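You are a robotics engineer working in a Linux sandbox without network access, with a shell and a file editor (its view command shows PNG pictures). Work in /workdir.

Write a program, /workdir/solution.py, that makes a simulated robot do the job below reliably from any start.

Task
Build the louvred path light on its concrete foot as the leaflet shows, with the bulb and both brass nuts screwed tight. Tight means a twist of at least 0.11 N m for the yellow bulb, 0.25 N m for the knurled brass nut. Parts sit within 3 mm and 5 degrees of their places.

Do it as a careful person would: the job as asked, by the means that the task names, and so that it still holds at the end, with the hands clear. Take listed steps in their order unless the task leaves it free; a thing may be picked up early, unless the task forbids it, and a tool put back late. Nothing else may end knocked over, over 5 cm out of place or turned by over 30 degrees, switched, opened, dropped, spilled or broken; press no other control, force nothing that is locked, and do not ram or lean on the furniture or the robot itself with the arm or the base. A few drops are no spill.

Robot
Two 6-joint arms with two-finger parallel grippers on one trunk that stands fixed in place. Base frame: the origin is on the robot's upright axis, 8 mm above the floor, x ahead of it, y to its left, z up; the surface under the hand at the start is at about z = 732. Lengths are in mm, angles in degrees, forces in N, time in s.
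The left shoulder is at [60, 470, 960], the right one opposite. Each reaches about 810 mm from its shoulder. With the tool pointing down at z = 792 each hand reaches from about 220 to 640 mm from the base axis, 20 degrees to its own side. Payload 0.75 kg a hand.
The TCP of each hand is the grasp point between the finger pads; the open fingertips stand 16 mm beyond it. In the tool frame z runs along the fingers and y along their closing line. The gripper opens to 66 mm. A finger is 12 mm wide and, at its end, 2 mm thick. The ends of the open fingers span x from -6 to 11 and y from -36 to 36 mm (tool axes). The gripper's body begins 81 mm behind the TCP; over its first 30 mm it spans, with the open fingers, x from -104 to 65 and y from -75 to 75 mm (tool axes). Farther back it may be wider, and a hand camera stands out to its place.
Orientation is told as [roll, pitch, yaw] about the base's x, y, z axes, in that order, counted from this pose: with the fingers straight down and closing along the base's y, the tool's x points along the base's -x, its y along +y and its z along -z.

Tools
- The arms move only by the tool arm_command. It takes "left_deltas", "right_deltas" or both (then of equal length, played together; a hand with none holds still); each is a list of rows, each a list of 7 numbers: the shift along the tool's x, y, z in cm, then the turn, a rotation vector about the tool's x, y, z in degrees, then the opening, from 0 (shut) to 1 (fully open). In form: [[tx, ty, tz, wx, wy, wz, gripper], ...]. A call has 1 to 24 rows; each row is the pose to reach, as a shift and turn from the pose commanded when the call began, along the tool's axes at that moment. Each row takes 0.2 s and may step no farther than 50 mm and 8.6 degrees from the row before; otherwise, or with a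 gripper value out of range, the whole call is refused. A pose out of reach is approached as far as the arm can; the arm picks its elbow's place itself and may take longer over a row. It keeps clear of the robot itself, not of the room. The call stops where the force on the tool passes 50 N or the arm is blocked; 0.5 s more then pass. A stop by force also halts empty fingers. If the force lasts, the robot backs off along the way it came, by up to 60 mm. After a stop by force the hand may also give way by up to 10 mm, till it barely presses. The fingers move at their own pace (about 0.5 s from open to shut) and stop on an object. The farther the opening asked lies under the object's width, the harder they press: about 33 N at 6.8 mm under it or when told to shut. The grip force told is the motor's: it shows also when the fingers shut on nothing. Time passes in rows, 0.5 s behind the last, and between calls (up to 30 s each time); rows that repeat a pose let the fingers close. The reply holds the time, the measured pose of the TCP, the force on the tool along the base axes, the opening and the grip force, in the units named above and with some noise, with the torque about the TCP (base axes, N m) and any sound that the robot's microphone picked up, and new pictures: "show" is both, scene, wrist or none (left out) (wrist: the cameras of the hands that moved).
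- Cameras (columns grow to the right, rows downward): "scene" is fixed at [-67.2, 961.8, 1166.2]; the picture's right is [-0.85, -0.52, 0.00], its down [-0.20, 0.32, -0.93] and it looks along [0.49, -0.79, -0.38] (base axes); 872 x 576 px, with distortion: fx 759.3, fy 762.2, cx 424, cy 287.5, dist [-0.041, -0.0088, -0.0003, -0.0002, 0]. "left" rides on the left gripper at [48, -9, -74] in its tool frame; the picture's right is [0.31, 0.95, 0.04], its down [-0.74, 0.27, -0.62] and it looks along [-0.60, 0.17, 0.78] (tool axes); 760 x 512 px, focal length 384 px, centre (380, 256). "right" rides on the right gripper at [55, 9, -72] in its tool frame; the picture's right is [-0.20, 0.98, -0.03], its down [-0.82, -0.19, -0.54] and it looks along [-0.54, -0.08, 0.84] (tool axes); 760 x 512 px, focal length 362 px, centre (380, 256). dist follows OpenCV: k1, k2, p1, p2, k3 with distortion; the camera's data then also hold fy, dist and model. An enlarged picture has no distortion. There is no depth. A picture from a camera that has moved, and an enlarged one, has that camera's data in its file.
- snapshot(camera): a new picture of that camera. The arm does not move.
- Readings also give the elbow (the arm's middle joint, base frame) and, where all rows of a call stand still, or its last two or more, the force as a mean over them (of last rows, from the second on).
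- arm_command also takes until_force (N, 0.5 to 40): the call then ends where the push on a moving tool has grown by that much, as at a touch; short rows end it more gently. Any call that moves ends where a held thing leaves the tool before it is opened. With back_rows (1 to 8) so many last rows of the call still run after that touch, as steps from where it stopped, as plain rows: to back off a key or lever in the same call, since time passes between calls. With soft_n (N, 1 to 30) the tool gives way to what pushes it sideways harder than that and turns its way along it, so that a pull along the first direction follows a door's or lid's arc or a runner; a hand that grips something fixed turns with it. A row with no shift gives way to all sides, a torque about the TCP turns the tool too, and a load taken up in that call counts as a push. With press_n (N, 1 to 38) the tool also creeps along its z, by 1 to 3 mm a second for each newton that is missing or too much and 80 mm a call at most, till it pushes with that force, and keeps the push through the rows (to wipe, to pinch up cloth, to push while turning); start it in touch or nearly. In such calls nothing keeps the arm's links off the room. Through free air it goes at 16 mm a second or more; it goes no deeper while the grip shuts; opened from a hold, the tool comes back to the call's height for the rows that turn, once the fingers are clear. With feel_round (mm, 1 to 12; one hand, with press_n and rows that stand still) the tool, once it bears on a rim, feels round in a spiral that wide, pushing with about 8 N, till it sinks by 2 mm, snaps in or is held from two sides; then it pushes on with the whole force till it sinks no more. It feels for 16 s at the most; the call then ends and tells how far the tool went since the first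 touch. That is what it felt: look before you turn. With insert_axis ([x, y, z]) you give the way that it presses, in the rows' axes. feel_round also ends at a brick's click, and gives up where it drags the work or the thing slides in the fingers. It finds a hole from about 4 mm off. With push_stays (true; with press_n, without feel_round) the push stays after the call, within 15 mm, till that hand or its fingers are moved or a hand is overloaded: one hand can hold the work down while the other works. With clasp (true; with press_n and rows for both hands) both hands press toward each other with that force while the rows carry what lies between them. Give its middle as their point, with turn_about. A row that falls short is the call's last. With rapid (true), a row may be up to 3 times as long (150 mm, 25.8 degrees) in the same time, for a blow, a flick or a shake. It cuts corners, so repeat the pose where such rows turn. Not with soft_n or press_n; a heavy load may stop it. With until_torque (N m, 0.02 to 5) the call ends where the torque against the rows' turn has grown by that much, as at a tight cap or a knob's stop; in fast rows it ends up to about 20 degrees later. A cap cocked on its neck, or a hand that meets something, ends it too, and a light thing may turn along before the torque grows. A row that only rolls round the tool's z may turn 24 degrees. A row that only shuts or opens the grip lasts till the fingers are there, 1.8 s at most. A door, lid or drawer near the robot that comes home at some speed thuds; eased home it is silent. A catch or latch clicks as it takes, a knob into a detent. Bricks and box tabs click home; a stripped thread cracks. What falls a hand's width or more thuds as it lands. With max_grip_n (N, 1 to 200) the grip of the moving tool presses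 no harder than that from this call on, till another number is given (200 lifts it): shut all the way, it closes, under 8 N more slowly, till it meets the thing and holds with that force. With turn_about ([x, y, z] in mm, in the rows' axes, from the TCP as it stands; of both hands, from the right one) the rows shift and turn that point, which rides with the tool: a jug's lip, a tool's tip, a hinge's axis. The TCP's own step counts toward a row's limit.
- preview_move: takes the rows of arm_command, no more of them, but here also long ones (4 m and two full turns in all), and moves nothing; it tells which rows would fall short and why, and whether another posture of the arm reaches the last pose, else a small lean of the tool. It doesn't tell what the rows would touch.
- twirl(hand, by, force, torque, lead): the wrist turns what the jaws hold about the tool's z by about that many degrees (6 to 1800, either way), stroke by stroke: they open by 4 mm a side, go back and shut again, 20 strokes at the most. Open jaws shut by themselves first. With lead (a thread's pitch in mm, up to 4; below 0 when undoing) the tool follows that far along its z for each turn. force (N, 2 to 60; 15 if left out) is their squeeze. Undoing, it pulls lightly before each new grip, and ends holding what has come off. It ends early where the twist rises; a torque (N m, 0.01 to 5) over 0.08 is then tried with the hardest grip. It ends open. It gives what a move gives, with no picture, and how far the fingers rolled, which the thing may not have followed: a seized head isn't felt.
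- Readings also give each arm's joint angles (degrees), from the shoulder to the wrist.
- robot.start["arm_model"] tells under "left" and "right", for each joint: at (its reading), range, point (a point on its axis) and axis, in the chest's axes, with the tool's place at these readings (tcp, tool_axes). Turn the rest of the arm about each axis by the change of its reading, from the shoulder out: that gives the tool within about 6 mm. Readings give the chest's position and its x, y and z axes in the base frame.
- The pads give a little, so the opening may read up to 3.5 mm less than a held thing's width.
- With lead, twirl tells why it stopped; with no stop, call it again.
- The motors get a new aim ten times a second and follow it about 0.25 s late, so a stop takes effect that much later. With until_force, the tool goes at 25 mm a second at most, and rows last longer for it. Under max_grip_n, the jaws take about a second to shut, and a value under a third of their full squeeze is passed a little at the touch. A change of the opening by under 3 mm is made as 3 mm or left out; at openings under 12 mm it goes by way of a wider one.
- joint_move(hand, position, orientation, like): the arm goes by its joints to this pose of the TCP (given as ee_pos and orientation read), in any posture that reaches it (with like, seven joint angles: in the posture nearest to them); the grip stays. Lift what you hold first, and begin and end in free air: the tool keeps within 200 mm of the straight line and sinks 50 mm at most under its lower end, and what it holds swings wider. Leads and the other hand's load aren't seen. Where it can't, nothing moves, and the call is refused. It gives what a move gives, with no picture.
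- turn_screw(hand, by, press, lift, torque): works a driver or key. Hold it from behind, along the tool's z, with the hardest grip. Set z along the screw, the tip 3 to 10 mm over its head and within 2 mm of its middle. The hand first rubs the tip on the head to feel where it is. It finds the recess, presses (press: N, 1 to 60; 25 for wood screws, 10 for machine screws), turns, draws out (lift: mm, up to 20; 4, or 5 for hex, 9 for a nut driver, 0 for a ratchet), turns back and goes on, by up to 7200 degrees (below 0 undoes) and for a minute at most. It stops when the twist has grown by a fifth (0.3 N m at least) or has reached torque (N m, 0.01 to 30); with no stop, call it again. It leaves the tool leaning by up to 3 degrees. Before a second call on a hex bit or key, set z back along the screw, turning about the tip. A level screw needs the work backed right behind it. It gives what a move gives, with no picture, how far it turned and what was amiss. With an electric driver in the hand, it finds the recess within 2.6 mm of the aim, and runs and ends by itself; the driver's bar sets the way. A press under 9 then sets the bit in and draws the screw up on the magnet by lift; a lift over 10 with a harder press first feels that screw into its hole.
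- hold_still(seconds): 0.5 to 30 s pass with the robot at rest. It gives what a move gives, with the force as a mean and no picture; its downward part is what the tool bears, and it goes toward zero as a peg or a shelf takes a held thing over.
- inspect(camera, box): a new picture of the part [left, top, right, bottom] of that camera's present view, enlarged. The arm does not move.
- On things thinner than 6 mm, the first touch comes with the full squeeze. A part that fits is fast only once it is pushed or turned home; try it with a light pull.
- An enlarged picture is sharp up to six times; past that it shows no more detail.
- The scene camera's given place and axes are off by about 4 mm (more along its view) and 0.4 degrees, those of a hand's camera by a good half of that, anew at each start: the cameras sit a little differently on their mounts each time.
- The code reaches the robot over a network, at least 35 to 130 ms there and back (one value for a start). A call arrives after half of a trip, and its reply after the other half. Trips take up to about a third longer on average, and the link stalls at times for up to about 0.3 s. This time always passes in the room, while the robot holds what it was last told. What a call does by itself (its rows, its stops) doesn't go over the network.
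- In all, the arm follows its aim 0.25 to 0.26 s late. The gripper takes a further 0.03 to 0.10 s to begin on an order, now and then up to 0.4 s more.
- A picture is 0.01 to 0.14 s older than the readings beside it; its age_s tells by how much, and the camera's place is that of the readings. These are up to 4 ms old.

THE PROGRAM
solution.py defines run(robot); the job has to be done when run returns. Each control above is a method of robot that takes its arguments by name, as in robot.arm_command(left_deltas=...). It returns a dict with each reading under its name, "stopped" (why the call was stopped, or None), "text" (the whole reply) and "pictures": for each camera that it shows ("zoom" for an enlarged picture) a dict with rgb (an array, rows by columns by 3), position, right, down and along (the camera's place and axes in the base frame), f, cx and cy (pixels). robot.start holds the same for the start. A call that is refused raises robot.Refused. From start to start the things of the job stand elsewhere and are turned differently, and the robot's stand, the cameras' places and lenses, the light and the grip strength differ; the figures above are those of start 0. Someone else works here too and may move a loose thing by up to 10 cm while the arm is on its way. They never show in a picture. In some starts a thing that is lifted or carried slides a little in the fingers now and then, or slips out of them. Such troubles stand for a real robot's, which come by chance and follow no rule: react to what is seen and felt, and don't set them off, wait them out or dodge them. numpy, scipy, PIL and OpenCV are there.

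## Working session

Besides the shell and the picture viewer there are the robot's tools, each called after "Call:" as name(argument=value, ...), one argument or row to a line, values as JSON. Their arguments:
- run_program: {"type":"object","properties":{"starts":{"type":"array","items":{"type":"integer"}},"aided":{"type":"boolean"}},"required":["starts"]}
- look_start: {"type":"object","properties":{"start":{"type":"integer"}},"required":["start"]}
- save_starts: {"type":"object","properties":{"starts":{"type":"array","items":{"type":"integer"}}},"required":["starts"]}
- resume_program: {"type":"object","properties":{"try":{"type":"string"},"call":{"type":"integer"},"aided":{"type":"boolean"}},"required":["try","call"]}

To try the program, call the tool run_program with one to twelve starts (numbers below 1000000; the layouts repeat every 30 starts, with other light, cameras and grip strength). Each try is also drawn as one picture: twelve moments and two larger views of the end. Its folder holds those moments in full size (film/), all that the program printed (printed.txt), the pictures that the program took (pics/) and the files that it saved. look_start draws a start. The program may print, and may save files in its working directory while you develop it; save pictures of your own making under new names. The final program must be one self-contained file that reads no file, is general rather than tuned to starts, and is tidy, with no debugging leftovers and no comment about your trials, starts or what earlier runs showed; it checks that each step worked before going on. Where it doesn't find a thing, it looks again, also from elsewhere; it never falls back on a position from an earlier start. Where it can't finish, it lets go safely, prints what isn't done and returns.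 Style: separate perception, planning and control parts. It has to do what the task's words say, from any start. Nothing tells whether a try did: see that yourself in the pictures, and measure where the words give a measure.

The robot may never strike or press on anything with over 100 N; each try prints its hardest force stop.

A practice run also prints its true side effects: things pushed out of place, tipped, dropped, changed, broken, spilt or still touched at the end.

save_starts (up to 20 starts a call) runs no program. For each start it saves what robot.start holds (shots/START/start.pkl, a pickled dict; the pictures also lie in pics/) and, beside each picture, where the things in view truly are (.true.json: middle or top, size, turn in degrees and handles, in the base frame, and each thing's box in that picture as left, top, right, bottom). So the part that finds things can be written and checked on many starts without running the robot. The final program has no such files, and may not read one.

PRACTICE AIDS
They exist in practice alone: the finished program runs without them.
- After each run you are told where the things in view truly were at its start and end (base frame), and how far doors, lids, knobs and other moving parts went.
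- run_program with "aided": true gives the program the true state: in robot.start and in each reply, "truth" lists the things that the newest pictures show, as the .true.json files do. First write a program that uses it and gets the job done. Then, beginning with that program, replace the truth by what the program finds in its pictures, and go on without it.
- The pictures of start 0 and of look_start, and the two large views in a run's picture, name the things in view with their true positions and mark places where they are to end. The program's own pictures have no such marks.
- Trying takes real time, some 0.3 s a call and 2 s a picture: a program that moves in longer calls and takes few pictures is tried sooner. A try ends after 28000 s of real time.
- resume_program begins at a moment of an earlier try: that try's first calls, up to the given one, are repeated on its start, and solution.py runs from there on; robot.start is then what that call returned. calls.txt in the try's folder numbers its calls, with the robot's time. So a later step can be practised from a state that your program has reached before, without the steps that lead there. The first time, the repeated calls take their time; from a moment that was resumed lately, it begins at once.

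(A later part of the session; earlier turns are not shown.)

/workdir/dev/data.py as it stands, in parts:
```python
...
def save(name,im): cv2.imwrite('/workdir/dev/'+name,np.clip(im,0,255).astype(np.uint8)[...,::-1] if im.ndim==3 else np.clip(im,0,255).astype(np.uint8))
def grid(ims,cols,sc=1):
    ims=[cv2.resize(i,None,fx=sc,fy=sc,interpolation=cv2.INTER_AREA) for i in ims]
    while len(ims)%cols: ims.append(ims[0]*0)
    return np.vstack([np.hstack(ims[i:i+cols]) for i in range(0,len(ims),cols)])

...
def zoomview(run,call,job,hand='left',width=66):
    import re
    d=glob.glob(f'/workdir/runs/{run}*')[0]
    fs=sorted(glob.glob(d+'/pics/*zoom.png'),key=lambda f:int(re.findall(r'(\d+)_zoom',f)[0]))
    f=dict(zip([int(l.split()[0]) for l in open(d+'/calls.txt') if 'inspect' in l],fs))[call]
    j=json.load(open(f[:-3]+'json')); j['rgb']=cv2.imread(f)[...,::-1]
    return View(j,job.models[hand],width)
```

```bash
cd /workdir; cat src/h_handling*
```

```text
PARKED = np.array([0.0, -10.0, 100.0, 0.0, 80.0, 0.0])
RESTING = (6, 6, 0.7, 1.5, 1.5, 8)     # how far a resting part may be from where it is thought (shifts, turns)
ON_SEAT = (0.8, 0.8, 4, 3, 3, 1)
ON_THREAD = (4, 4, 1, 0.5, 0.5, 1)
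UPRIGHT = (3, 3, 1.5, 0.5, 0.5, 1)
IN_FINGERS = (3, 0.5, 3, 1.5, 5, 3)   # the same for a held part, in the tool's axes


class Lost(Trouble):
    """A part is not where it was thought to be."""


class Handling:
    """Takes parts up and sets them down, looking before each touch."""

    def __init__(self, arms, scene):
        self.arms, self.scene = arms, scene

    def space(self, arm, opening=0.0):
        return Space(arm.model, self.scene.bench, self.scene.points(arm.held), max(arm.width, opening), arm.load)

    def move(self, arm, joints, opening=None):
        """Travels above the top of all loose parts, as any of them may have been moved."""
        if not all(each.sure for each in self.arms.values()):
            for each in self.arms.values():  # a stop of one arm halts both
                each.jump(each.readings)
        tops = [part.skin[:, 2].max() for part in self.scene.loose() if part is not arm.held]
        level = max(*tops, self.scene.bench.top + (25 if arm.held else 90), 0) + 20
        space = self.space(arm, opening or 0)
        corners = space.route(arm.aimed_joints, joints, level)
        if corners is None:
            if space.exit(arm.aimed_joints, level) is None:  # what hems the hand in may be a false sighting
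                arm.step(arm.tool @ shift(-LIFT * UP), gain=0)
            raise Trouble("there is no free way")
        arm.opening = opening or arm.opening
        arm.travel(corners)

    def park(self, arm):
        if np.abs(arm.aimed_joints - PARKED).max() > 3:
            self.move(arm, PARKED)

    def go(self, arm, tool, opening=None):
        self.park(next(other for other in self.arms.values() if other is not arm))
        self.move(arm, arm.model.solve(tool), opening)

    def looks(self, arm, part):
        """Yields ever more views of a part: from where the hand is, then also from one side, then from two."""
        if self.can_see(arm, part, arm.joints, arm.width):
            yield [arm.picture(part.centre, part.size + 12)]
        yield from itertools.islice(itertools.accumulate([view] for view in self.views_of(arm, part)), 2)

    def look_at(self, arm, part):
        """Brings a resting part's pose up to date; returns the motion from the old pose to the new."""
        for views in itertools.islice(self.looks(arm, part), 2):
            seen, backing = track(part, views, self.scene.screens(part), RESTING)
            say('  look', part.shape.name, seen.centre - part.centre, angle_between(seen.axis, part.axis), backing, snap(views[0], [seen]))  #D
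            if backing > CONVINCING[part.shape]:
                motion, part.pose = seen.pose @ inverse(part.pose), seen.pose
                return motion
        raise Lost(f"the {part.shape.name} is not where it was")

    def look_at_load(self, arm, margin=12.0):
        """Brings the held part's pose in the fingers up to date; returns the view."""
        self.check_grip(arm)
        view = arm.picture(apply(arm.tool, arm.load.centre), arm.load.size + margin)
        arm.held.pose = view.tool @ arm.load.pose
        seen, backing = track(arm.held, [view], self.scene.screens(arm.held), IN_FINGERS, view.tool[:3, :3])
        now = seen.at(inverse(view.tool) @ seen.pose)
        say('  load', seen.shape.name, now.centre - arm.load.centre, rotation_vector(now.pose @ inverse(arm.load.pose)), backing, snap(view, [seen, self.scene.foot]))  #D
        if backing > CONVINCING[seen.shape]:
            arm.load = now
        return view

    @staticmethod
    def close_in(arm, goal, way):
        """Goes to the goal from the direction of the way, in ever shorter steps; returns the miss."""
        for distance, attempts in ((26, 1), (16, 3), (9, 2), (4, 1), (0, 3)):
            for _ in range(attempts):
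                miss = arm.step(shift(unit(way) * distance) @ goal)
                if norm(miss) < 1.8:
                    break
        say('  closed in', miss @ goal[:3, :3])  #D
        return miss

    def grasp(self, part, hold):
        """Closes the fingers on a part."""
        arm = self.arms[hold.hand]
        self.go(arm, hold.before, hold.opening)
        tool = self.look_at(arm, part) @ hold.tool
        if norm((tool - hold.tool)[:3, 3]) > 5 or norm(rotation_vector(tool @ inverse(hold.tool))) > 8:
            raise Trouble(f"the {part.shape.name} has moved")
        if norm(self.close_in(arm, tool, -tool[:3, 2])) > 4:
            self.let_go(arm, hold.opening, hold.before)
            raise Trouble(f"the fingers did not get round the {part.shape.name}")
        arm.set_opening(FULL_OPENING if hold.grip.spreads else 0)
        say('  grasped', state(arm))  #D
        if abs(arm.width - part.scale * hold.grip.width) > 4:
            self.let_go(arm, hold.opening, hold.before)
            raise Lost(f"the fingers missed the {part.shape.name}")
        return arm, tool

    def pick(self, part, hold):
        arm, tool = self.grasp(part, hold)
        arm.held, arm.load, arm.grip = part, part.at(inverse(tool) @ part.pose), hold.grip
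        arm.step(raised(tool, 8), gain=0)
        miss = arm.step(raised(tool, LIFT), gain=0)
        say('  lifted', miss)  #D
        if miss[2] > 12:
            arm.step(tool, gain=0)
            self.let_go(arm, hold.opening, hold.before)
            raise Lost(f"the {part.shape.name} is held fast")
        self.look_at_load(arm)

    @staticmethod
    def check_grip(arm):
        """Opens a hand whose load has slipped out."""
        if abs(arm.width - arm.load.scale * arm.grip.width) > max(6, 0.2 * arm.grip.width):
            name, arm.held, arm.load = arm.load.shape.name, None, None
            raise Lost(f"the {name} slipped out")

    @staticmethod
    def let_go(arm, opening, retreat):
        arm.set_opening(opening, max_grip_n=FULL_GRIP)
        arm.held = arm.load = None
        start = arm.tool
        for distance in (4, 12):
            arm.step(blend(start, retreat, distance / norm((retreat - start)[:3, 3])), gain=0.3)
        arm.step(retreat)

    def put(self, arm, hold):
        """Sets the held part down on the bench."""
        part = arm.held
        self.go(arm, hold.before)
        arm.load = part.at(inverse(hold.tool) @ hold.pose)
        self.look_at_load(arm)
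        tool = hold.pose @ inverse(arm.load.pose)
        self.close_in(arm, tool, UP)
        arm.step(raised(tool, -3), gain=0)
        part.pose = hold.pose
        self.let_go(arm, hold.opening, raised(tool, LIFT))
        self.look_at(arm, part)

    def topple(self, arm, hold):
        """Stands the held part aslant on its rim and draws the fingers out from under it."""
        self.go(arm, hold.before)
        self.close_in(arm, raised(hold.tool, 3), -hold.tool[:3, 2])
        self.scene.parts.remove(arm.held)
        self.let_go(arm, hold.opening + 10, hold.before)

    def slide_foot(self, arm, station):
        """Draws the foot over the board by its socket, bearing some of its weight."""
        foot, hold = self.scene.foot, plan_slide(self.scene, arm.model, station)
        if hold is None:
            raise Lost("the foot cannot be grasped")
        _, tool = self.grasp(foot, hold)
        grasp, start = inverse(foot.pose) @ tool, foot.pose
        length = norm((station - start)[:3, 3])
        for gone in np.linspace(0, length, int(length / 10) + 2):
            level = blend(start, station, min(gone / min(length, 25), 1))
            level[:2, 3] = blend(start, station, gone / length)[:2, 3]
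            arm.bias[2] = 10
            arm.step(level @ grasp)
        arm.bias = np.zeros(6)
        arm.step(arm.tool, gain=0)
        foot.pose = shift(np.r_[(arm.tool - station @ grasp)[:2, 3], 0]) @ station
        self.let_go(arm, hold.opening, arm.tool @ shift(-APPROACH * UP))
        self.look_at(arm, foot)

    def sight_rod(self, arm, seat, hover):
        """The foot as placed by the end of one rod, seen past the load from two sides."""
        foot, space = self.scene.foot, self.space(arm)
        end = Part(ROD_END, seat.pose(foot, ROD_TOP - ROD_END.height), foot.scale)
        around, posts = end.point(ROD_END.height - 2) + 6 * sphere(30), []
        for tool in shift(np.vstack([17 * circle(12), 28 * circle(12)]) - 8 * UP) @ hover:
            if space.way_gap([tool]) > 5:
                view, load = arm.foresee(arm.model.solve(tool), arm.width), arm.load.at(tool @ arm.load.pose)
                if view.shows(view.project(around)).all() and not load.hides(around, view.eye).any():
                    posts.append(tool)
        if len(posts) < 2:
            return foot
        views = []
        for tool in min(itertools.combinations(posts, 2), key=lambda pair: abs(norm((pair[0] - pair[1])[:3, 3]) - 36)):
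            arm.step(tool, gain=0)
            views.append(arm.picture(end.centre, 22))
            views[-1].leave_out(apply(views[-1].tool, arm.load.skin))
        arm.step(raised(hover, -4), gain=0)
        seen, backing = track(end, views, self.scene.screens(foot, [arm.held]), UPRIGHT)
        say('  rod', len(posts), seen.point(14) - end.point(14), backing, *[snap(v, [seen]) for v in views])  #D
        if backing < CONVINCING[ROD_END]:
            return None
        offset, sight = seen.point(ROD_END.height) - end.point(ROD_END.height), end.centre - views[0].eye
        offset -= sight / sight[2] * (offset[2] - np.clip(offset[2], -1.5, 1.5))  # the rod's height is known that well
        return foot.at(shift(offset) @ foot.pose)

    def sight_foot(self, arm, view):
        """The foot, unless the view shows that it has been moved."""
        foot, others = self.scene.lamp()
        view.leave_out(apply(view.tool, arm.load.skin))
        if len(visible_contour(foot, view, others)[0]) < 40:
            return foot
        seen = best_shift([foot], [view], 10, 1.0, others)
        say('  lamp', seen.centre - foot.centre, agreement(seen, [view], others), len(visible_contour(foot, view, others)[0]))  #D
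        return foot if norm(seen.centre - foot.centre) < 3.5 and agreement(seen, [view], others) > 0.2 else None

    def mount(self, arm, seat, hold):
        """Brings the held part over its guide, lowers it and lets go; if it catches, lifts it again and gives False."""
        part = arm.held
        self.go(arm, hold.before)
        arm.load = planned = part.at(inverse(hold.tool) @ hold.pose)
        view = self.look_at_load(arm, 60)
        if norm(arm.load.skin - planned.skin).max() > 4:
            raise Trouble(f"the {part.shape.name} slid in the fingers")
        if seat.side:
            foot = self.sight_rod(arm, seat, hold.before)
        else:  # a louvre or the hood hides the foot
            foot = self.scene.foot if part.shape.has_twins else self.sight_foot(arm, view)
        if foot is None:
            return False
        top, end = self.scene.foot.local(np.array([hold.before @ arm.load.pose, hold.pose])[:, :3, 3])[:, 2]

        def lower(height, gain=0.55):
            miss = arm.step(seat.pose(foot, height) @ inverse(arm.load.pose), gain, arm.load.pose[:3, 3])
            say('   at', round(height, 1), miss, arm.reply[arm.hand + '_contact_force'][2])  #D
            return height - miss @ foot.axis / foot.scale

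        for height in [*np.arange(top - 8, seat.entry + 16, -15), seat.entry + 13, seat.entry + 8]:
            lower(height)
        self.look_at_load(arm)
        for height in [seat.entry + 4, seat.entry + 1, *np.arange(seat.entry - 2, end + 1, -3)[:3],
                       *np.arange(seat.entry - 18, end + 4, -14), end - 1]:
            reached = lower(height, np.array([0.45, 0.45, 0.25]))
            if reached > height + 6:
                break
        say('  reached', reached, end)  #D
        if reached > end + 4:
            arm.step(raised(arm.tool, 5), gain=0)
            arm.step(hold.before)
            return False
        self.scene.mounted[part] = seat
        part.pose = seat.pose(foot, reached if part.shape in THREADS else seat.height)
        self.let_go(arm, hold.opening, shift((hold.before - hold.tool)[:3, 3]) @ arm.tool)
        return True

    def check_seat(self, arm, part, seat, height):
        """Whether a mounted part is seen at that height of its seat; one that is off its guide counts as loose."""
        wanted, on_guide = part.at(seat.pose(self.scene.foot, height)), False
        for views in self.looks(arm, part):
            seen, backing = track(wanted, views, self.scene.screens(part), ON_SEAT)
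            offset, tilt = seen.centre - wanted.centre, angle_between(seen.axis, wanted.axis)
            say('  seat', part.shape.name, offset, tilt, backing, snap(views[-1], [seen]))  #D
            if backing > CONVINCING[part.shape] and norm(offset[:2]) < 4.5:
                part.pose, on_guide = seen.pose, True
                if norm(offset) < 2.8 and tilt < 4.5:
                    return True
        if not on_guide:
            del self.scene.mounted[part]
            raise Lost(f"the {part.shape.name} is not on its seat")
        return False

    def views_of(self, arm, part):
        """Yields close views of a part from one side after another."""
        self.park(next(other for other in self.arms.values() if other is not arm))
        slants, bearings = lattice([42, 20, 58], [-60, 60, 0, -120, 120, 180]).T
        directions = (turn("z", heading(SHOULDER[arm.hand] - part.centre) + bearings) @ turn("y", slants))[:, :3, 2]
        for joints in self.space(arm, FULL_OPENING).viewpoints(part.centre, 160 + part.size, directions):
            if joints is not None and self.can_see(arm, part, joints, FULL_OPENING):
                self.move(arm, joints, FULL_OPENING)
                yield arm.picture(part.centre, part.size + 12)

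    def can_see(self, arm, part, joints, opening):
        screens = [] if part.shape is FOOT else self.scene.screens(part)
        return visible_share(part, arm.foresee(joints, opening), screens) > 0.45

    def locate_lamp(self, arm):
        views = list(itertools.islice(self.views_of(arm, self.scene.foot), 2))
        if not any(find_lamp(views, self.scene, reach) for reach in (35, 70)):
            raise Lost("the foot is not where it was")


class Screwing:
    """Runs a part down its thread stroke by stroke and tightens it.

    The hand bears down towards the middle of the foot's base, so that the foot does not turn along.
    """

    WRIST_FRICTION = 0.05  # N m
    SNUG = 0.07            # N m
    BEARINGS = (30, 45, 20, 35, 60, 25, 30, 40, 15)  # N of push for each N m of twist

    def __init__(self, hands, arm, part):
        self.hands, self.scene, self.arm, self.part = hands, hands.scene, arm, part
        self.grip, self.thread = GRIPS[part.shape][0], THREADS[part.shape]
        self.opening = self.grip.opening(part.scale, 3)
        self.stroke = self.start = self.width = None  # the tool's poses; the joints and opening when a stroke began

    def run(self):
        """Where the pads or the foot slip before the twist has a good reserve, it bears down harder or less hard."""
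        best = least_bearing = 0.0
        for attempt, bearing in enumerate(self.BEARINGS):
            bearing, before = max(bearing, least_bearing), self.scene.foot.pose
            self.approach()
            try:
                best = max(best, self.turn_home(bearing, snug=attempt > 0))
            finally:
                self.ease_off()
                self.hands.let_go(self.arm, self.opening, raised(self.arm.tool, LIFT))
                self.arm.sure = False  # over many calls the commanded pose drifts from its record
            self.hands.locate_lamp(self.arm)
            if best > self.thread.tight + max(0.08 - 0.01 * attempt, 0.02):
                return
            if angle_between(before[:3, 0], self.scene.foot.pose[:3, 0]) > 12:
                least_bearing = min(bearing + 8, max(self.BEARINGS))
        raise Trouble(f"the {self.part.shape.name} does not come tight")

    def pose(self, step):
        return make_pose(self.scene.foot.pose[:3, :3], self.part.pose[:3, 3]) @ self.stroke[step]

    @property
    def sweep(self):
        return STROKE_STEP * (len(self.stroke) - 1)

    def approach(self):
        """Plans the stroke and brings the open fingers round the part, as at a stroke's end."""
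        arm, part, scene = self.arm, self.part, self.scene
        self.stroke = plan_stroke(Space(arm.model, scene.bench, scene.points(part), self.opening),
                                  part.at(scene.mounted[part].pose(scene.foot)))
        if self.sweep < 20:
            raise Trouble(f"there is no room to turn the {part.shape.name}")
        self.start = arm.model.solve(self.pose(0))
        self.hands.go(arm, raised(self.pose(-1), APPROACH), self.opening)
        self.hands.close_in(arm, self.pose(-1), UP)

    def turn_home(self, bearing, snug):
        """Turns stroke by stroke till the part is snug, and tightens it; returns the twist reached."""
        for _ in range(int(500 * self.thread.turns / self.sweep) + 9):
            self.regrip()
            while snug or self.run_down():
                snug, reached = False, self.tighten(bearing)
                if reached > self.SNUG:
                    return reached
            self.ease_off()
        raise Trouble(f"the {self.part.shape.name} does not run down its thread")

    def ease_off(self):
        self.arm.push(np.zeros(3))
        self.arm.set_opening(self.arm.opening)

    def regrip(self):
        """Opens, turns back, centres the fingers on the part as seen from both ends of the stroke, and shuts them."""
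        arm, part = self.arm, self.part
        arm.set_opening(self.opening, max_grip_n=FULL_GRIP)
        views = [arm.picture(part.centre, part.size + 15)]
        turned_back = np.r_[arm.aimed_joints[:5], self.start[5]]
        arm.follow(joint_path(arm.hand, arm.aimed_joints, turned_back, swing=22), rapid=True)
        views.append(arm.picture(part.centre, part.size + 15))
        seen, backing = track(part, views, self.scene.screens(part), ON_THREAD)
        say('   see', seen.centre - part.centre, backing, self.scene.foot.local(seen.pose[:3, 3])[2], *[snap(v, [seen]) for v in views if backing < .55])  #D
        if backing < CONVINCING[part.shape] + 0.08:
            raise Trouble(f"the {part.shape.name} is not between the fingers")
        self.scene.move_lamp(shift((seen.centre - part.centre) * [1, 1, 0]))
        part.pose = shift(seen.centre - part.centre) @ part.pose
        for _ in range(5):
            miss = arm.step(self.pose(0), np.array([0.55, 0.55, 0.25])) @ self.pose(0)[:3, :3]
            if (np.abs(miss) < [0.6, 1.2, 2.0]).all():
                break
        self.start = arm.aimed_joints
        arm.push(np.zeros(3))
        arm.set_opening(0, max_grip_n=self.thread.safe_grip)
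        self.width = arm.width
        say('   grip', _, miss, apply(inverse(arm.tool), part.centre), arm.width, truth(arm))  #D
        if abs(arm.width - part.scale * self.grip.width) > 4:
            raise Trouble(f"the fingers missed the {part.shape.name}")

    @property
    def stroke_left(self):
        return self.sweep - abs(self.arm.aimed_joints[5] - self.start[5])

    def can_turn(self):
        """Whether some of the stroke is left and the pads are still well on the part."""
        across, along, down = apply(inverse(self.arm.tool), self.pose(0)[:3, 3]) * [1, 1, -1]
        on_part = abs(across) < 3 and abs(along) < 5 and down < 4.5 and self.arm.width > self.width - 1.6
        return on_part and self.stroke_left > 1

    @property
    def twist(self):
        return self.arm.twisting - self.WRIST_FRICTION

    def turn(self, angle):
        """Turns on; returns the twist that the part then bears."""
        self.arm.roll(min(angle, self.stroke_left))
        if DBG.get('turns'): say('     t', self.arm.aim[5], self.arm.readings[5], self.arm.twisting, self.arm.width, (self.arm.tool - self.pose(0))[:3, 3], self.arm.reply['left_wrist_torque'], self.arm.reply['left_contact_force'], truth(self.arm) if angle < 5 or self.arm.twisting > .1 else '')  #D
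        return self.twist

    def run_down(self):
        """Turns till the twist rises, which gives True, or till a new grip is needed."""
        self.arm.push(-3 * UP)
        self.arm.set_opening(0, max_grip_n=self.thread.safe_grip)
        while self.can_turn():
            if self.turn(16) > self.SNUG:
                say('   snug', self.arm.twisting, (self.arm.tool - self.pose(0))[:3, 3], truth(self.arm))  #D
                return True
        say('   stroke', self.stroke_left, self.arm.twisting, (self.arm.tool - self.pose(0))[:3, 3], self.arm.width, self.arm.reply[self.arm.hand + '_contact_force'], truth(self.arm))  #D
        return False

    def tighten(self, bearing):
        """Turns on by small steps till well past tight, or till the twist grows no more; returns the twist reached."""
        tight, twists, means = self.thread.tight, [0.0, 0.0, self.twist], [0.0]
        if self.twist > tight + 0.25:
            return self.twist
        self.arm.set_opening(0, max_grip_n=FULL_GRIP)
        while self.can_turn() and len(means) - np.argmax(means) < 20:
            push = max(bearing * min(twists[-1] + 0.04, 0.3), 3)
            self.arm.push(push * unit(self.scene.foot.point(-80) - self.part.centre))
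            twists.append(self.turn(1.5 if twists[-1] > tight / 2 else 2.5))
            means.append(sum(twists[-3:]) / 3)
            if twists[-1] > tight + 0.18 or means[-1] > tight + 0.12:
                say('  tight', bearing, *twists[-12:], (self.arm.tool - self.pose(0))[:3, 3], truth(self.arm))  #D
                return max(twists[-1], means[-1])
        say('  tight?', bearing, max(means), len(twists), *twists[max(np.argmax(means) - 3, 0):][:10], (self.arm.tool - self.pose(0))[:3, 3], truth(self.arm))  #D
        return max(means)
```

```bash
cd /workdir; cat src/d_finding*
```

```text
# =====================================================================================
# Perception: finding the parts and the bench
# =====================================================================================

CONVINCING = {FOOT: 0.42, HOOD: 0.42, RING: 0.45, BULB: 0.4, JAR: 0.36, TUBE: 0.38, NUT: 0.38, ROD_END: 0.3}


def log_colours(view):
    """Red, green and blue on a log scale, with the grey of the fingers as white balance."""
    logs = np.log(view.levels[0].astype(np.float32) + 8)
    grey = np.median(np.vstack([logs[~view.clear][::50], np.zeros(3, np.float32)]), 0)
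    return cv2.split(logs - (grey - grey.mean()))


def darkness(red, green, blue):
    return -(red + green + blue) / 3


def paleness(red, green, blue):
    return -2 * np.minimum(np.hypot(red - green, green - blue), 0.3)


def whiteness(red, green, blue):
    return paleness(red, green, blue) + 0.5 * (blue - np.median(blue[::8, ::8]))


def yellowness(red, green, blue):
    return np.maximum(np.minimum(red, green) - blue, 0.35) / 2


def woodiness(red, green, blue):
    return np.clip((red - green) / 0.15, -1, 1) * (green - blue > 0.08)


def edginess(red, green, blue):
    lines = blur(np.abs(blur(green, 0.7) - blur(green, 2.0)), 0.8)
    return lines / (lines + 0.04)


def cue_volume(views, cue, chart, heights, known=()):
    """The views' mean cue over the chart at each height, leaving out what the known parts cover."""
    total = np.zeros((len(heights), *chart.shape, 2), np.float32)
    for view in views:
        seen = view.clear.astype(np.uint8)
        for part in known:
            if (apply(inverse(view.pose), part.centre)[2]) > part.size:
                cv2.fillConvexPoly(seen, cv2.convexHull(view.project(part.skin).astype(np.int32)), 0)
        seen = cv2.erode(seen, None, iterations=2)
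        image = np.dstack([cue(*log_colours(view)) * seen, seen]).astype(np.float32)
        for layer, height in zip(total, heights):
            layer += chart.warp(view, image, height)
    return total[..., 0] / (total[..., 1] + 0.5)


def peaks(layer, spacing, count):
    """Cells of the highest local maxima."""
    cells = np.argwhere((layer == ndimage.maximum_filter(layer, spacing)) & (layer > 0))
    return cells[np.argsort(-layer[tuple(cells.T)])[:count]]


def find_board(views, height, scale):
    """The pose of the board's top, with its long side along y."""
    chart = Chart(1)
    wood = cue_volume(views, woodiness, chart, [height])[0]

    def best_at(angle):
        frame = shift(np.r_[chart.CORNER + chart.EXTENT / 2, height]) @ turn("z", angle) @ shift([-400, -600, 0])
        onto = (shift(np.r_[-chart.CORNER, 0]) @ frame)[np.ix_([1, 0], [1, 0, 3])]
        squared = cv2.warpAffine(wood, onto, (1200, 800), flags=cv2.WARP_INVERSE_MAP)
        cover = cv2.blur(squared, tuple(int(n * scale / 2) * 2 + 1 for n in BOARD_SIZE[1::-1]))
        return cover.max(), angle, frame @ shift([*np.unravel_index(cover.argmax(), cover.shape), 0])

    rough = max(map(best_at, np.arange(-60, 61, 3)))[1]
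    return max(map(best_at, rough + np.arange(-3, 3, 0.2)))[2]


def find_leaflet(points, table):
    """The slanted leaflet among the room's points: a pose at its lower edge (z is its normal), and its width."""
    points = points[(points[:, 2] > table + 15) & (points[:, 0] > 520) & (points[:, 0] < 1100) & (points[:, 1] < 560)]
    a, b, c = points[np.random.default_rng(0).integers(len(points), size=(3, 600))]
    normals = unit(np.cross(b - a, c - a))
    close = (np.abs(((points - a[:, None]) * normals[:, None]).sum(2)) < 3) & (norm(normals[:, :2]) > 0.5)[:, None]
    sheet = points[close[close.sum(1).argmax()]]
    normal = np.linalg.svd(sheet - sheet.mean(0))[2][2]
    normal *= np.sign(normal[2])
    pose = pose_along(normal, sheet.mean(0), UP)
    low, high = np.percentile(apply(inverse(pose), sheet)[:, 1], [1, 99])
    width = max(high - low + 30, 830 - (high - low))
    return pose @ shift([(table - pose[2, 3]) / pose[2, 0], (low + high) / 2, 0]), width


class Bench:
    """What stays put: the table, the board with its pegs, the leaflet and the things around."""

    def __init__(self, views, height, room, scale):
        self.scale, self.top, self.table = scale, height, height - scale * BOARD_SIZE[2]
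        self.board = find_board(views, height, scale)
        self.half = scale * BOARD_SIZE[:2] / 2
        self.fixtures = [Part(shape, self.board @ shift([scale * x, scale * y, 0]), scale)
                         for shape, x, y in BOARD_FIXTURES]
        self.leaflet, width = find_leaflet(room, self.table)
        sheet = apply(self.leaflet, lattice(np.arange(0, 320, 8), np.arange(-width / 2, width / 2, 8), [0]))
        rim = np.vstack([lattice(np.linspace(-1, 1, 100), [-1, 1], [0]),
                         lattice([-1, 1], np.linspace(-1, 1, 220), [0])])
        self.clutter = room[(room[:, 2] > height + 25) & (self.inset(room) < -60) & (room[:, 0] > 300)]
        self.points = np.vstack([sheet, apply(self.board, rim * np.r_[self.half, 0])]
                                + [fixture.skin for fixture in self.fixtures])

    def inset(self, points):
        """How far the points lie inside the board's edge."""
        return (self.half - np.abs((points[..., :2] - self.board[:2, 3]) @ self.board[:2, :2])).min(-1)

    def ground(self, points):
        return np.where(self.inset(points) > -1, self.top, self.table)


@dataclass
class Scene:
    """What is known of the work: the bench, all parts, and the seat of each that is mounted."""
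    bench: Bench
    parts: list
    mounted: dict = field(default_factory=dict)
    station: np.ndarray = None  # where the foot is to stand

    @property
    def foot(self):
        return next(part for part in self.parts if part.shape is FOOT)

    def loose(self):
        return [part for part in self.parts if part not in self.mounted and part.shape is not FOOT]

    def missing(self, shape):
        return KIT[shape] - sum(part.shape is shape for part in self.parts)

    def besides(self, part):
        return [other for other in self.parts if other is not part]

    def screens(self, part, unless=()):
        """The parts that may hide this one."""
        return [other for other in self.besides(part)
                if other.shape is not JAR and other not in unless and norm(other.centre - part.centre) < 220]

    def lamp(self):
        """The foot with its plates and what is above them as riders, and the parts that may hide them."""
        foot, plates, crown = self.foot, [], []
        for part in sorted(self.mounted, key=lambda part: self.mounted[part].height):
            if part.shape.has_twins:
                plates, crown = plates + [part], []
            elif part.shape in (TUBE, NUT):
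                crown.append(part)
        riders = tuple(part.at(inverse(foot.pose) @ part.pose) for part in plates + crown)
        return replace(foot, riders=riders), self.screens(foot, plates + crown)

    def move_lamp(self, motion):
        for part in (self.foot, *self.mounted):
            part.pose = motion @ part.pose

    def points(self, without=None):
        return np.vstack([self.bench.points, self.bench.clutter] + [part.skin for part in self.besides(without)])


FAIR_AGREEMENT = 0.4
LAMP_AGREEMENT = 0.2
ON_BOARD = (6, 6, 0.7, 0.5, 0.5, 8)
ODD_TILTS = {FOOT: (), RING: (20, 160, 172, 180), HOOD: (20, 142, 150, 158)}  # how they may lie after a fall
KIT = {HOOD: 1, RING: 2, FOOT: 1, BULB: 1, JAR: 1, NUT: 2, TUBE: 6}
CUES = {HOOD: darkness, RING: darkness, FOOT: paleness, BULB: yellowness, JAR: edginess, NUT: yellowness,
        TUBE: whiteness}


def stances(shape, scale, tilts, step):
    """Poses of a part that rests at these tilts, turned all round, from the ground below its middle."""
    middle = GLOBE_HEIGHT if shape is BULB else shape.height / 2
    poses = []
    for tilt in tilts:
        tipped = turn("y", tilt) @ shift(-UP * scale * middle)
        tipped = raised(tipped, -apply(tipped, scale * shape.skin)[:, 2].min())
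        poses.extend(turn("z", np.arange(0, 360, step) if tilt % 180 else [0]) @ tipped)
    return poses


def template(shape):
    """Points at which a part shows its cue, and points around it at which it does not."""
    if shape is JAR:
        rims = shape.corners[shape.corners[:, 12] > 0, :3][::2]
        return rims, rims * [1.2, 1.2, 1]
    reach = 4 + shape.radius / 4
    points = np.random.default_rng(0).uniform([-shape.radius - reach] * 2 + [-reach],
                                              [shape.radius + reach] * 2 + [shape.height + reach], (9000, 3))
    distance = shape.distance(points)
    return points[(distance < 0) & (distance > -5)][:100], points[(distance > 3) & (distance < reach + 2)][:200]


def likely_places(views, bench, shape, known, count):
    """Places on the bench above which the part's colour or rims show best, standing or lying."""
    chart, scale, (on, off) = Chart(2), bench.scale, template(shape)
    pitch = 2 if shape is JAR else 4
    heights = np.arange(bench.table, bench.top + scale * min(shape.height, JAR.height) + 8, pitch)
    volume = np.pad(cue_volume(views, CUES[shape], chart, heights, known), ((0, 0), (50, 50), (50, 50)), "edge")
    floor = chart.points(bench.ground(chart.points(0)))
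    within = (bench.inset(floor) > -190) & ((floor - bench.leaflet[:3, 3]) @ bench.leaflet[:3, 2] > 0)

    def mean_cue(points, ground):
        points = points[(points[:, 2] > -1) & (points[:, 2] + ground < heights[-1])]
        cells = np.rint((points + UP * (ground - bench.table)) / [2, 2, pitch]).astype(int) + [50, 50, 0]
        return sum(volume[k, i:i + chart.shape[0], j:j + chart.shape[1]] for i, j, k in cells) / len(cells)

    def score(pose):
        layers = [mean_cue(apply(pose, scale * on), ground) - mean_cue(apply(pose, scale * off), ground)
                  for ground in (bench.top, bench.table)]
        return np.where(floor[..., 2] == bench.top, *layers) * within

    places = []
    for tilt in (0,) if shape.has_twins else (0, 90):
        scores = np.max([score(pose) for pose in stances(shape, scale, [tilt], 8 if shape is JAR else 45)], 0)
        found = floor[tuple(peaks(scores, int(shape.radius) + 5, count).T)]
        places += [place for place in found if all(norm(place - other) > 7 for other in places)]
    return places


def nearest_views(views, part, count=8):
    seeing = [view for view in views if view.shows(view.project(part.skin[::10])).mean() > 0.6]
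    return sorted(seeing, key=lambda view: norm(view.eye - part.centre))[:count]


def redness(bulb, views):
    """How much redder than yellow a bulb is: there are amber ones about."""
    logs = [np.subtract(*log_colours(view)[:2])[tuple(np.rint(pixel[::-1]).astype(int))] for view in views
            if view.shows(pixel := view.project(bulb.point(GLOBE_HEIGHT)))]
    return max(np.median(logs or 0) - 0.22, 0)


def judged(part, views, others, spread):
    """How well the views bear out a part once it is fitted to them, and the fitted part."""
    part = fit_outline(find_neck(part, views, others) if part.shape is BULB else part, views,
                       (3, 3, 2, 1.4, 1, 1)[2 * (part.shape.radius < 15):], others, spread)
    in_sight = np.mean([visible_share(part, view, others) for view in views] or 0)
    doubt = 2 * redness(part, views[:5]) if part.shape is BULB else 0
    return agreement(part, views, others) * min(in_sight / 0.7, 1) - doubt, part


def fit_near(place, shape, views, scene, growth):
    """The part that fits best near a place, however it rests there, as judged."""
    bench = scene.bench
    upright = Part(shape, make_pose(bench.board[:3, :3], place), bench.scale)
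    views, others = nearest_views(views, upright), scene.screens(upright)
    grounds = np.unique(bench.ground(place + (upright.size + 8) * circle(8))) - place[2]
    if shape.has_twins:
        tilts = (0, 5.5, 9.5) + (ODD_TILTS[shape] if scene.mounted else ())
        poses, search = stances(shape, bench.scale, tilts, 45), (36, 3)
    else:
        tilts = (0, 90, 72) if shape is BULB else (0, 90, 180) if len(grounds) == 1 else (0, 90, 180, 30, 60)
        poses, search = stances(shape, bench.scale, tilts, 8 if shape is JAR else 16), (9, 1.5)
    part = best_shift([upright.at(raised(upright.pose, ground) @ pose) for ground in grounds for pose in poses],
                      views[:5], *search, others)
    return judged(part, views, others, (5, 5, 2, 8, 8, 10, growth))


def fits_on_bench(views, scene, shape, growth=1e-5):
    return [fit_near(place, shape, views, scene, growth)
            for place in likely_places(views, scene.bench, shape, scene.parts, 2 * KIT[shape] + 6)]


def fits_at_lamp(views, scene, shape):
    """Judged fits of a part that has fallen on the lamp or against it, in any pose."""
    foot, views = scene.foot, nearest_views(views, scene.foot, 10)
    model = Part(shape, shift(-UP * foot.scale * shape.height / 2), foot.scale)
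    step, reach = 2.2 + shape.radius / 22, 60 + shape.radius
    across = np.arange(-reach, reach, step)
    spots = apply(foot.pose, lattice(across, across, np.arange(5, ROD_TOP + 25, step)))
    gaps = np.min([part.distance(spots) for part in (foot, *scene.mounted)], 0)
    spots = spots[(gaps < min(model.size, 45)) & (gaps > (shape.radius / 2 if shape.radius < 20 else -np.inf))]
    axes = sphere(int(40 + 3 * model.size))
    found = []
    for axis in axes[np.abs(axes[:, 2]) > 0.4 if shape.has_twins else (axes[:, 2] > -0.1) | (shape in (BULB, JAR))]:
        trial = model.at(pose_along(axis, foot.centre) @ model.pose)
        scores = scan(trial, views[:6], shift(spots - foot.centre), step)
        found += [(scores[i], trial.at(shift(spots[i] - foot.centre) @ trial.pose)) for i in np.argsort(-scores)[:4]]
    trials = []
    for _, trial in sorted(found, key=lambda option: -option[0]):
        if len(trials) < 16 and is_apart(trial, scene.parts, 2 * step) and all(
                norm(trial.centre - other.centre) > 2 * step for other in trials):
            trials.append(trial)
    return [judged(fit_outline(trial, views, (1.5 * step, step, step), scene.screens(trial)), views,
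                   scene.screens(trial), (5, 5, 5, 10, 10, 10, 1e-5)) for trial in trials]


def is_apart(part, others, overlap=3.0):
    return all(other.distance(part.skin).min() > -overlap and norm(other.centre - part.centre) > 9 for other in others)


def add_parts(views, scene, fits):
    """Adds the best of some fits to the scene, as far as parts of their shape are missing."""
    DBG['found'] = fits  #D
    say('found', *[f'{p.shape.name}{p.centre.round()}{p.axis[2]:.1f}:{a:.2f}' for a, p in sorted(fits, key=lambda f: -f[0])[:scene.missing(fits[0][1].shape) + 1]]) if fits else 0  #D
    for backing, part in sorted(fits, key=lambda option: -option[0]):
        if backing > FAIR_AGREEMENT and scene.missing(part.shape) > 0 and is_apart(part, scene.parts):
            scene.parts.append(find_spin(part, nearest_views(views, part), scene.screens(part))
                               if part.shape.has_twins else part)


def find_lamp(views, scene, reach):
    """Moves the foot and all on it to where the views show them, within the reach; False if they do not."""
    start, spread = scene.foot.pose, (*ON_BOARD, 1e-5)

    def move_to(seen):
        scene.move_lamp(seen.pose @ inverse(scene.foot.pose))
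        return scene.lamp()

    lamp, others = scene.lamp()
    lamp, others = move_to(best_shift([lamp], views, reach, 2.5, others if reach < 40 else ()))
    lamp, others = move_to(fit_outline(lamp, views, (3, 2, 1), others, spread))
    if support(lamp, views, others, telltales_only=True) < 0.45:
        lamp, others = move_to(find_spin(lamp, views, others))
    move_to(fit_outline(lamp, views, (2, 1, 0.6, 0.6), others, spread))
    lamp, others = scene.lamp()
    say('  foot', (lamp.pose - start)[:3, 3], rotation_vector(lamp.pose @ inverse(start)), support(lamp, views, others), agreement(lamp, views, others), support(lamp, views, others, telltales_only=True), *[snap(v, [lamp, *others]) for v in views[:2]])  #D
    if agreement(lamp, views, others) > LAMP_AGREEMENT:
        return True
    scene.move_lamp(start @ inverse(lamp.pose))
    return False


def seen_again(part, views, scene):
    """How well the views bear out a part at its place, and the fitted part."""
    near, others = nearest_views(views, part), scene.screens(part)
    seen = fit_outline(part, near, (2, 1.4, 1), others, (2, 2, 1, 3, 3, 5, 1e-5))
    return agreement(seen, near, others), seen


def look_along_guide(views, scene, seat):
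    """Counts a part as mounted that has dropped onto the guide of this seat."""
    trials = [Part(seat.shape, seat.pose(scene.foot, height), scene.bench.scale)
              for height in np.arange(seat.height, seat.entry + 1, 3)]
    backing, fallen = max((seen_again(trial, views, scene) for trial in trials), key=lambda option: option[0])
    say('   on guide', backing)  #D
    if backing > FAIR_AGREEMENT:
        scene.parts = [part for part in scene.parts
                       if part.shape is not seat.shape or norm(part.centre - fallen.centre) > 9] + [fallen]
        scene.mounted[fallen] = seat


def take_stock(views, scene, seat=None):
    """Drops the parts that are no longer where they were, and looks for all that are missing, also at this seat."""
    for part in scene.loose() + [part for part in scene.parts if part.shape is FOOT and not scene.mounted]:
        if seen_again(part, views, scene)[0] < FAIR_AGREEMENT:
            say('   gone', part.shape.name, part.centre, seen_again(part, views, scene)[0])  #D
            scene.parts.remove(part)
    lamp_found = scene.mounted and find_lamp(nearest_views(views, scene.foot, 4), scene, 110)
    if lamp_found and seat not in scene.mounted.values():
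        look_along_guide(views, scene, seat)
    for shape in KIT:
        if scene.missing(shape) > 0:
            add_parts(views, scene, fits_on_bench(views, scene, shape))
    for shape in KIT:
        if scene.missing(shape) > 0 and not scene.missing(FOOT):
            add_parts(views, scene, fits_at_lamp(views, scene, shape))
```

```bash
cd /workdir; cat src/c_outline*; sed -n 490,670p runs/054_start31/calls.txt | cut -c1-110 | grep -v "arm_command.*show.*wrist" | head -120
```

```text
# =====================================================================================
# Perception: fitting a part's outline to the pictures
# =====================================================================================


def contour_of(part, eye):
    """The lines that an eye sees of a part and its riders, as in Shape.contour, in the base frame."""
    found = []
    for member in part.members:
        points, across, telltales = member.shape.contour(member.local(eye))
        found.append((apply(member.pose, points * member.scale), across @ member.pose[:3, :3].T,
                      telltales | (member.shape in (TUBE, NUT))))
    return [np.concatenate(column) for column in zip(*found)]


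def visible_contour(part, view, others=()):
    points, across, telltales = contour_of(part, view.eye)
    keep = np.flatnonzero(view.shows(view.project(points)))
    for body in (*part.members, *others):
        keep = keep[~body.hides(points[keep], view.eye)]
    return points[keep], across[keep], telltales[keep]


def visible_share(part, view, others):
    points = contour_of(part, view.eye)[0]
    return len(visible_contour(part, view, others)[0]) / max((~part.hides(points, view.eye)).sum(), 1)


def find_edges(view, points, across, reach):
    """For each point, the edge near it: how far across (mm), how clear (0 to 1), and the mm of a pixel."""
    pixels = view.project(points)
    along = unit(view.project(points + 0.1 * unit(np.cross(across, points - view.eye))) - pixels)
    normal = along[:, ::-1] * [1, -1]
    density = ((view.project(points + 0.1 * across) - pixels) * normal).sum(1) / 0.1
    step = max(reach * np.abs(density).mean() / 8, 0.4)
    level = int(np.clip(np.log2(step) + 0.5, 0, 3))
    offsets = np.arange(-11, 12)
    grid = (pixels[:, None, None] + step * offsets[:, None, None] * normal[:, None, None]
            + max(step, 1) * np.array([-1.5, 0, 1.5])[:, None] * along[:, None, None])
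    colours = view.colours(grid, level).mean(2)
    gap = 1 if step > 0.7 else 2
    ahead, behind = np.roll(colours, -gap, 1), np.roll(colours, gap, 1)
    contrast = (norm(ahead - behind) / np.sqrt(colours.mean((1, 2)) + 5)[:, None])[:, 2:-2]
    left, middle, right = contrast[:, :-2], contrast[:, 1:-1], contrast[:, 2:]
    clarity = np.where((middle > left) & (middle >= right), middle ** 2 / (middle ** 2 + 1.5 ** 2), 0)
    clarity *= (middle / np.maximum(middle.max(1, keepdims=True), 1e-6)) ** 0.3
    pick = np.arange(len(points)), (clarity * np.exp(-0.5 * (offsets[3:-3] / 6) ** 2)).argmax(1)
    fraction = 0.5 * (right - left)[pick] / np.maximum((2 * middle - left - right)[pick], 1e-6)
    return (pick[1] - 8 + np.clip(fraction, -1, 1)) * step / density, clarity[pick], 1 / np.abs(density)


def sightings(part, views, reach, others=()):
    """The part's contour in all views, with the edges found near it."""
    found = [(np.zeros((0, 3)), np.zeros((0, 3)), np.zeros(0, bool), *np.zeros((3, 0)))]
    for view in views:
        points, across, telltales = visible_contour(part, view, others)
        if len(points):
            found.append((points, across, telltales, *find_edges(view, points, across, reach)))
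    return [np.concatenate(column) for column in zip(*found)]


def support(part, views, others=(), slack=0.5, telltales_only=False):
    """The share of the part's contour that the pictures bear out."""
    _, _, telltales, offset, clarity, pixel = sightings(part, views, 3 * slack, others)
    counted = telltales | (not telltales_only)
    closeness = np.exp(-0.5 * offset ** 2 / (slack ** 2 + (0.5 * pixel) ** 2))
    return (clarity * closeness)[counted].sum() / (counted.sum() + 10)


def scan(part, views, motions, grain, others=()):
    """For each motion of the part, how well its contour then runs along edges; chance edges cancel out."""
    total, count = np.zeros(len(motions)), 10
    for view in views:
        points, across, _ = visible_contour(part, view, others)
        points, across = (array[::len(array) // 140 + 1] for array in (points, across))
        if len(points) == 0:
            continue
        along = unit(view.project(points + 0.1 * unit(np.cross(across, points - view.eye))) - view.project(points))
        wanted = (-(along[:, 0] + 1j * along[:, 1]) ** 2).astype(np.complex64).view(np.float32)
        level = int(np.clip(np.log2(grain * view.focal / norm(view.eye - part.centre) / 1.6), 0, 3))
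        lens = np.array([[view.focal, 0, view.centre[0], 0], [0, view.focal, view.centre[1], 0], [0, 0, 2 ** level, 0]])
        cameras = (lens @ inverse(view.pose) @ motions).astype(np.float32)
        edges = view.edge_field(level)[..., None].view(np.float32)
        for chunk in np.array_split(np.arange(len(motions)), len(motions) // 2000 + 1):
            u, v, depth = cameras[chunk].swapaxes(0, 1) @ np.vstack([points.T, np.ones(len(points))]).astype(np.float32)
            total[chunk] += cv2.remap(edges, u / depth, v / depth, cv2.INTER_LINEAR).reshape(len(chunk), -1) @ wanted
        count += len(points)
    return total / count


def agreement(part, views, others=()):
    return scan(part, views, np.eye(4)[None], 1.0, others)[0]


def best_shift(trials, views, reach, step, others=()):
    """The trial that fits best when each is shifted sideways within the reach, there."""
    motions = shift(lattice(*[np.arange(-reach, reach + 0.1, step)] * 2, [0]))
    scores = np.array([scan(trial, views, motions, step, others) for trial in trials])
    which, motion = np.unravel_index(scores.argmax(), scores.shape)
    return trials[which].at(motions[motion] @ trials[which].pose)


def fit_outline(part, views, reaches, others=(), spread=(20, 20, 20, 20, 20, 20, 1e-5), axes=np.eye(3)):
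    """The part, moved onto its edges. The spread tells how far it may shift, turn (in those axes) and grow."""
    moved, prior = np.zeros(7), np.asarray(spread, float) ** -2.0
    for reach in reaches:
        points, across, _, offset, clarity, pixel = sightings(part, views, reach, others)
        arms = points - part.centre
        slopes = np.column_stack([across @ axes, np.radians(np.cross(arms, across)) @ axes, (arms * across).sum(1)])
        step = np.zeros(7)
        for slack in np.array([1, 0.6, 0.4, 0.25]) * reach:
            miss = (offset - slopes @ step) / np.hypot(slack, 0.7 * pixel)
            weighted = slopes.T * clarity / (1 + miss ** 2) ** 2 / (slack ** 2 + 0.3 + 4 * pixel ** 2)
            step = np.linalg.solve(weighted @ slopes + np.diag(prior), weighted @ offset - prior * moved)
        moved += step
        frame = make_pose(axes, part.centre)
        sink = shift(-UP * step[6] * part.scale * part.shape.height / 2)
        pose = frame @ twist(step[:6]) @ inverse(frame) @ part.pose @ sink
        part = replace(part, pose=pose, scale=part.scale * (1 + step[6]))
    return part


def swivelled(bulb, axis):
    """The bulb, turned about its globe."""
    globe = pose_along(axis, bulb.point(GLOBE_HEIGHT), bulb.pose[:3, 0])
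    return bulb.at(globe @ shift(-UP * bulb.scale * GLOBE_HEIGHT))


def find_neck(bulb, views, others=()):
    """The bulb with its neck where the globe is not yellow."""
    globe, around = bulb.point(GLOBE_HEIGHT), sphere(1200)
    points, bare = globe + bulb.scale * GLOBE_RADIUS * around, np.zeros(len(around))
    for view in views:
        pixels = view.project(points)
        shown = (around @ unit(view.eye - globe) > 0.4) & view.shows(pixels)
        for other in others:
            shown &= ~other.hides(points, view.eye)
        bare += shown * np.where(yellowness(*np.log(view.colours(pixels) + 8).T) > 0.25, -1, 1)
    return swivelled(bulb, around[((around @ around.T < -0.65) @ bare + 2 * around @ bulb.axis).argmax()])


def find_spin(part, views, others=()):
    """The part, turned to where its telltales are seen."""
    if part.shape is BULB:
        axes, hints = sphere(600), np.array([part.axis, find_neck(part, views, others).axis])
        turned = [swivelled(part, axis) for axis in axes[(axes @ hints.T).max(1) > 0.8]]
    else:
        reach = 180 if sum(rider.shape in (TUBE, NUT) for rider in part.riders) % 2 else 90
        turned = [part.at(part.pose @ turn("z", angle)) for angle in np.arange(-reach, reach, 3)]
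    return max(turned, key=lambda trial: support(trial, views, others, slack=1.0, telltales_only=True))


def track(part, views, others, spread, axes=np.eye(3)):
    """The part as close views show it, searched for from near to far, and how well they bear it out."""
    def fitted(start, reach):
        reaches = [r for r in (8, 5, 3, 2, 1.3, 1, 0.6, 0.6) if r <= reach]
        return fit_outline(start, views, reaches, others, (*spread, 1e-5), axes)

    best = (0.0, part)
    for rank, (search, reach) in enumerate([(0, 1.3), (0, 3), (0, 8), (2.5 * spread[0], 2)]):
        trial = fitted(best_shift([part], views, search, 1.0, others) if search else part, reach)
        best = max(best, (support(trial, views, others) + 0.01 * (2 - rank), trial), key=lambda option: option[0])
        if best[0] > 0.72:
            break
    backing, seen = best
    told = support(seen, views, others, telltales_only=True)
    if told < (0.6 if part.shape is BULB else 0.3 * part.shape.has_twins):
        turned = fitted(find_spin(seen, views, others), 3)
        rival = support(turned, views, others)
        if rival > backing + max(told + 0.15 - support(turned, views, others, telltales_only=True), -0.03):
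            return turned, rival
    return seen, backing
490 612.4 s arm_command
491 613.2 s arm_command
492 614.2 s arm_command
493 617.0 s arm_command
494 618.2 s arm_command
495 618.3 s inspect
496 622.7 s arm_command
497 622.8 s inspect
498 624.1 s arm_command
499 625.1 s arm_command
500 625.9 s arm_command
501 626.7 s arm_command
502 627.6 s arm_command
503 629.1 s arm_command
504 629.9 s arm_command
505 631.1 s arm_command
506 631.2 s inspect
507 637.1 s arm_command
508 638.5 s arm_command
509 638.6 s inspect
510 639.7 s arm_command
511 640.5 s arm_command
512 640.6 s inspect
513 641.6 s arm_command
514 642.4 s arm_command
515 643.2 s arm_command
516 644.0 s arm_command
517 645.0 s arm_command
518 645.9 s arm_command
519 646.9 s arm_command
520 648.1 s arm_command
521 648.2 s inspect
522 650.2 s arm_command
523 650.3 s inspect
524 653.2 s arm_command
525 653.3 s inspect
526 656.5 s arm_command
527 659.4 s arm_command
528 662.7 s arm_command
529 663.9 s arm_command
530 666.1 s arm_command
531 668.4 s arm_command
532 670.4 s arm_command
533 672.7 s arm_command
534 675.0 s arm_command
535 677.2 s arm_command
536 679.1 s arm_command
537 681.3 s arm_command
538 683.0 s arm_command
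539 685.0 s arm_command
540 687.3 s arm_command
541 690.0 s arm_command
542 692.0 s arm_command
543 696.1 s arm_command
544 698.5 s arm_command
545 730.1 s arm_command
546 732.8 s arm_command
547 732.9 s inspect
548 735.6 s arm_command
549 735.7 s inspect
550 745.3 s arm_command
551 745.4 s inspect
552 746.7 s arm_command
553 747.7 s arm_command
554 748.5 s arm_command
555 749.3 s arm_command
556 750.2 s arm_command
557 751.0 s arm_command
558 752.6 s arm_command
559 753.6 s arm_command
560 754.8 s arm_command
561 754.9 s inspect
562 760.8 s arm_command
563 762.4 s arm_command
564 762.5 s inspect
565 763.8 s arm_command
566 764.6 s arm_command
567 764.7 s inspect
568 765.6 s arm_command
569 766.4 s arm_command
570 767.4 s arm_command
571 768.2 s arm_command
572 769.1 s arm_command
573 770.0 s arm_command
574 771.0 s arm_command
575 772.3 s arm_command
576 772.4 s inspect
577 775.4 s arm_command
578 775.5 s inspect
579 778.8 s arm_command
580 778.9 s inspect
581 783.0 s arm_command
582 785.9 s arm_command
583 789.3 s arm_command
584 790.5 s arm_command
585 792.8 s arm_command
586 795.1 s arm_command
587 797.1 s arm_command
588 799.4 s arm_command
589 801.6 s arm_command
590 803.8 s arm_command
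591 805.7 s arm_command
592 807.9 s arm_command
593 809.6 s arm_command
594 811.6 s arm_command
595 813.9 s arm_command
596 816.5 s arm_command
597 818.6 s arm_command
598 822.7 s arm_command
599 825.1 s arm_command
600 856.7 s arm_command
601 859.4 s arm_command
602 859.5 s inspect
603 862.1 s arm_command
604 862.2 s inspect
605 873.3 s arm_command
606 876.3 s arm_command
607 880.0 s arm_command
608 881.2 s arm_command
609 883.5 s arm_command
```

```bash
cd /workdir/dev; cat > t1.py <<'E'
from data import *
import re
d='/workdir/runs/054_start31'
fs=sorted(glob.glob(d+'/pics/*zoom.png'),key=lambda f:int(re.findall(r'(\d+)_zoom',f)[0]))
m=dict(zip([int(l.split()[0]) for l in open(d+'/calls.txt') if 'inspect' in l],fs))
ims=[]
for c in m:
    if c>=493:
        im=cv2.imread(m[c])[...,::-1]; im=(255*(im/255.)**0.7).astype(np.uint8)
        im=cv2.resize(im,(380,300)); cv2.putText(im,str(c),(5,25),0,0.8,(255,0,0),2); ims.append(im)
print(len(ims))
save('m.png',grid(ims[:25],5))
E
python3 t1.py
```

```text
33
```

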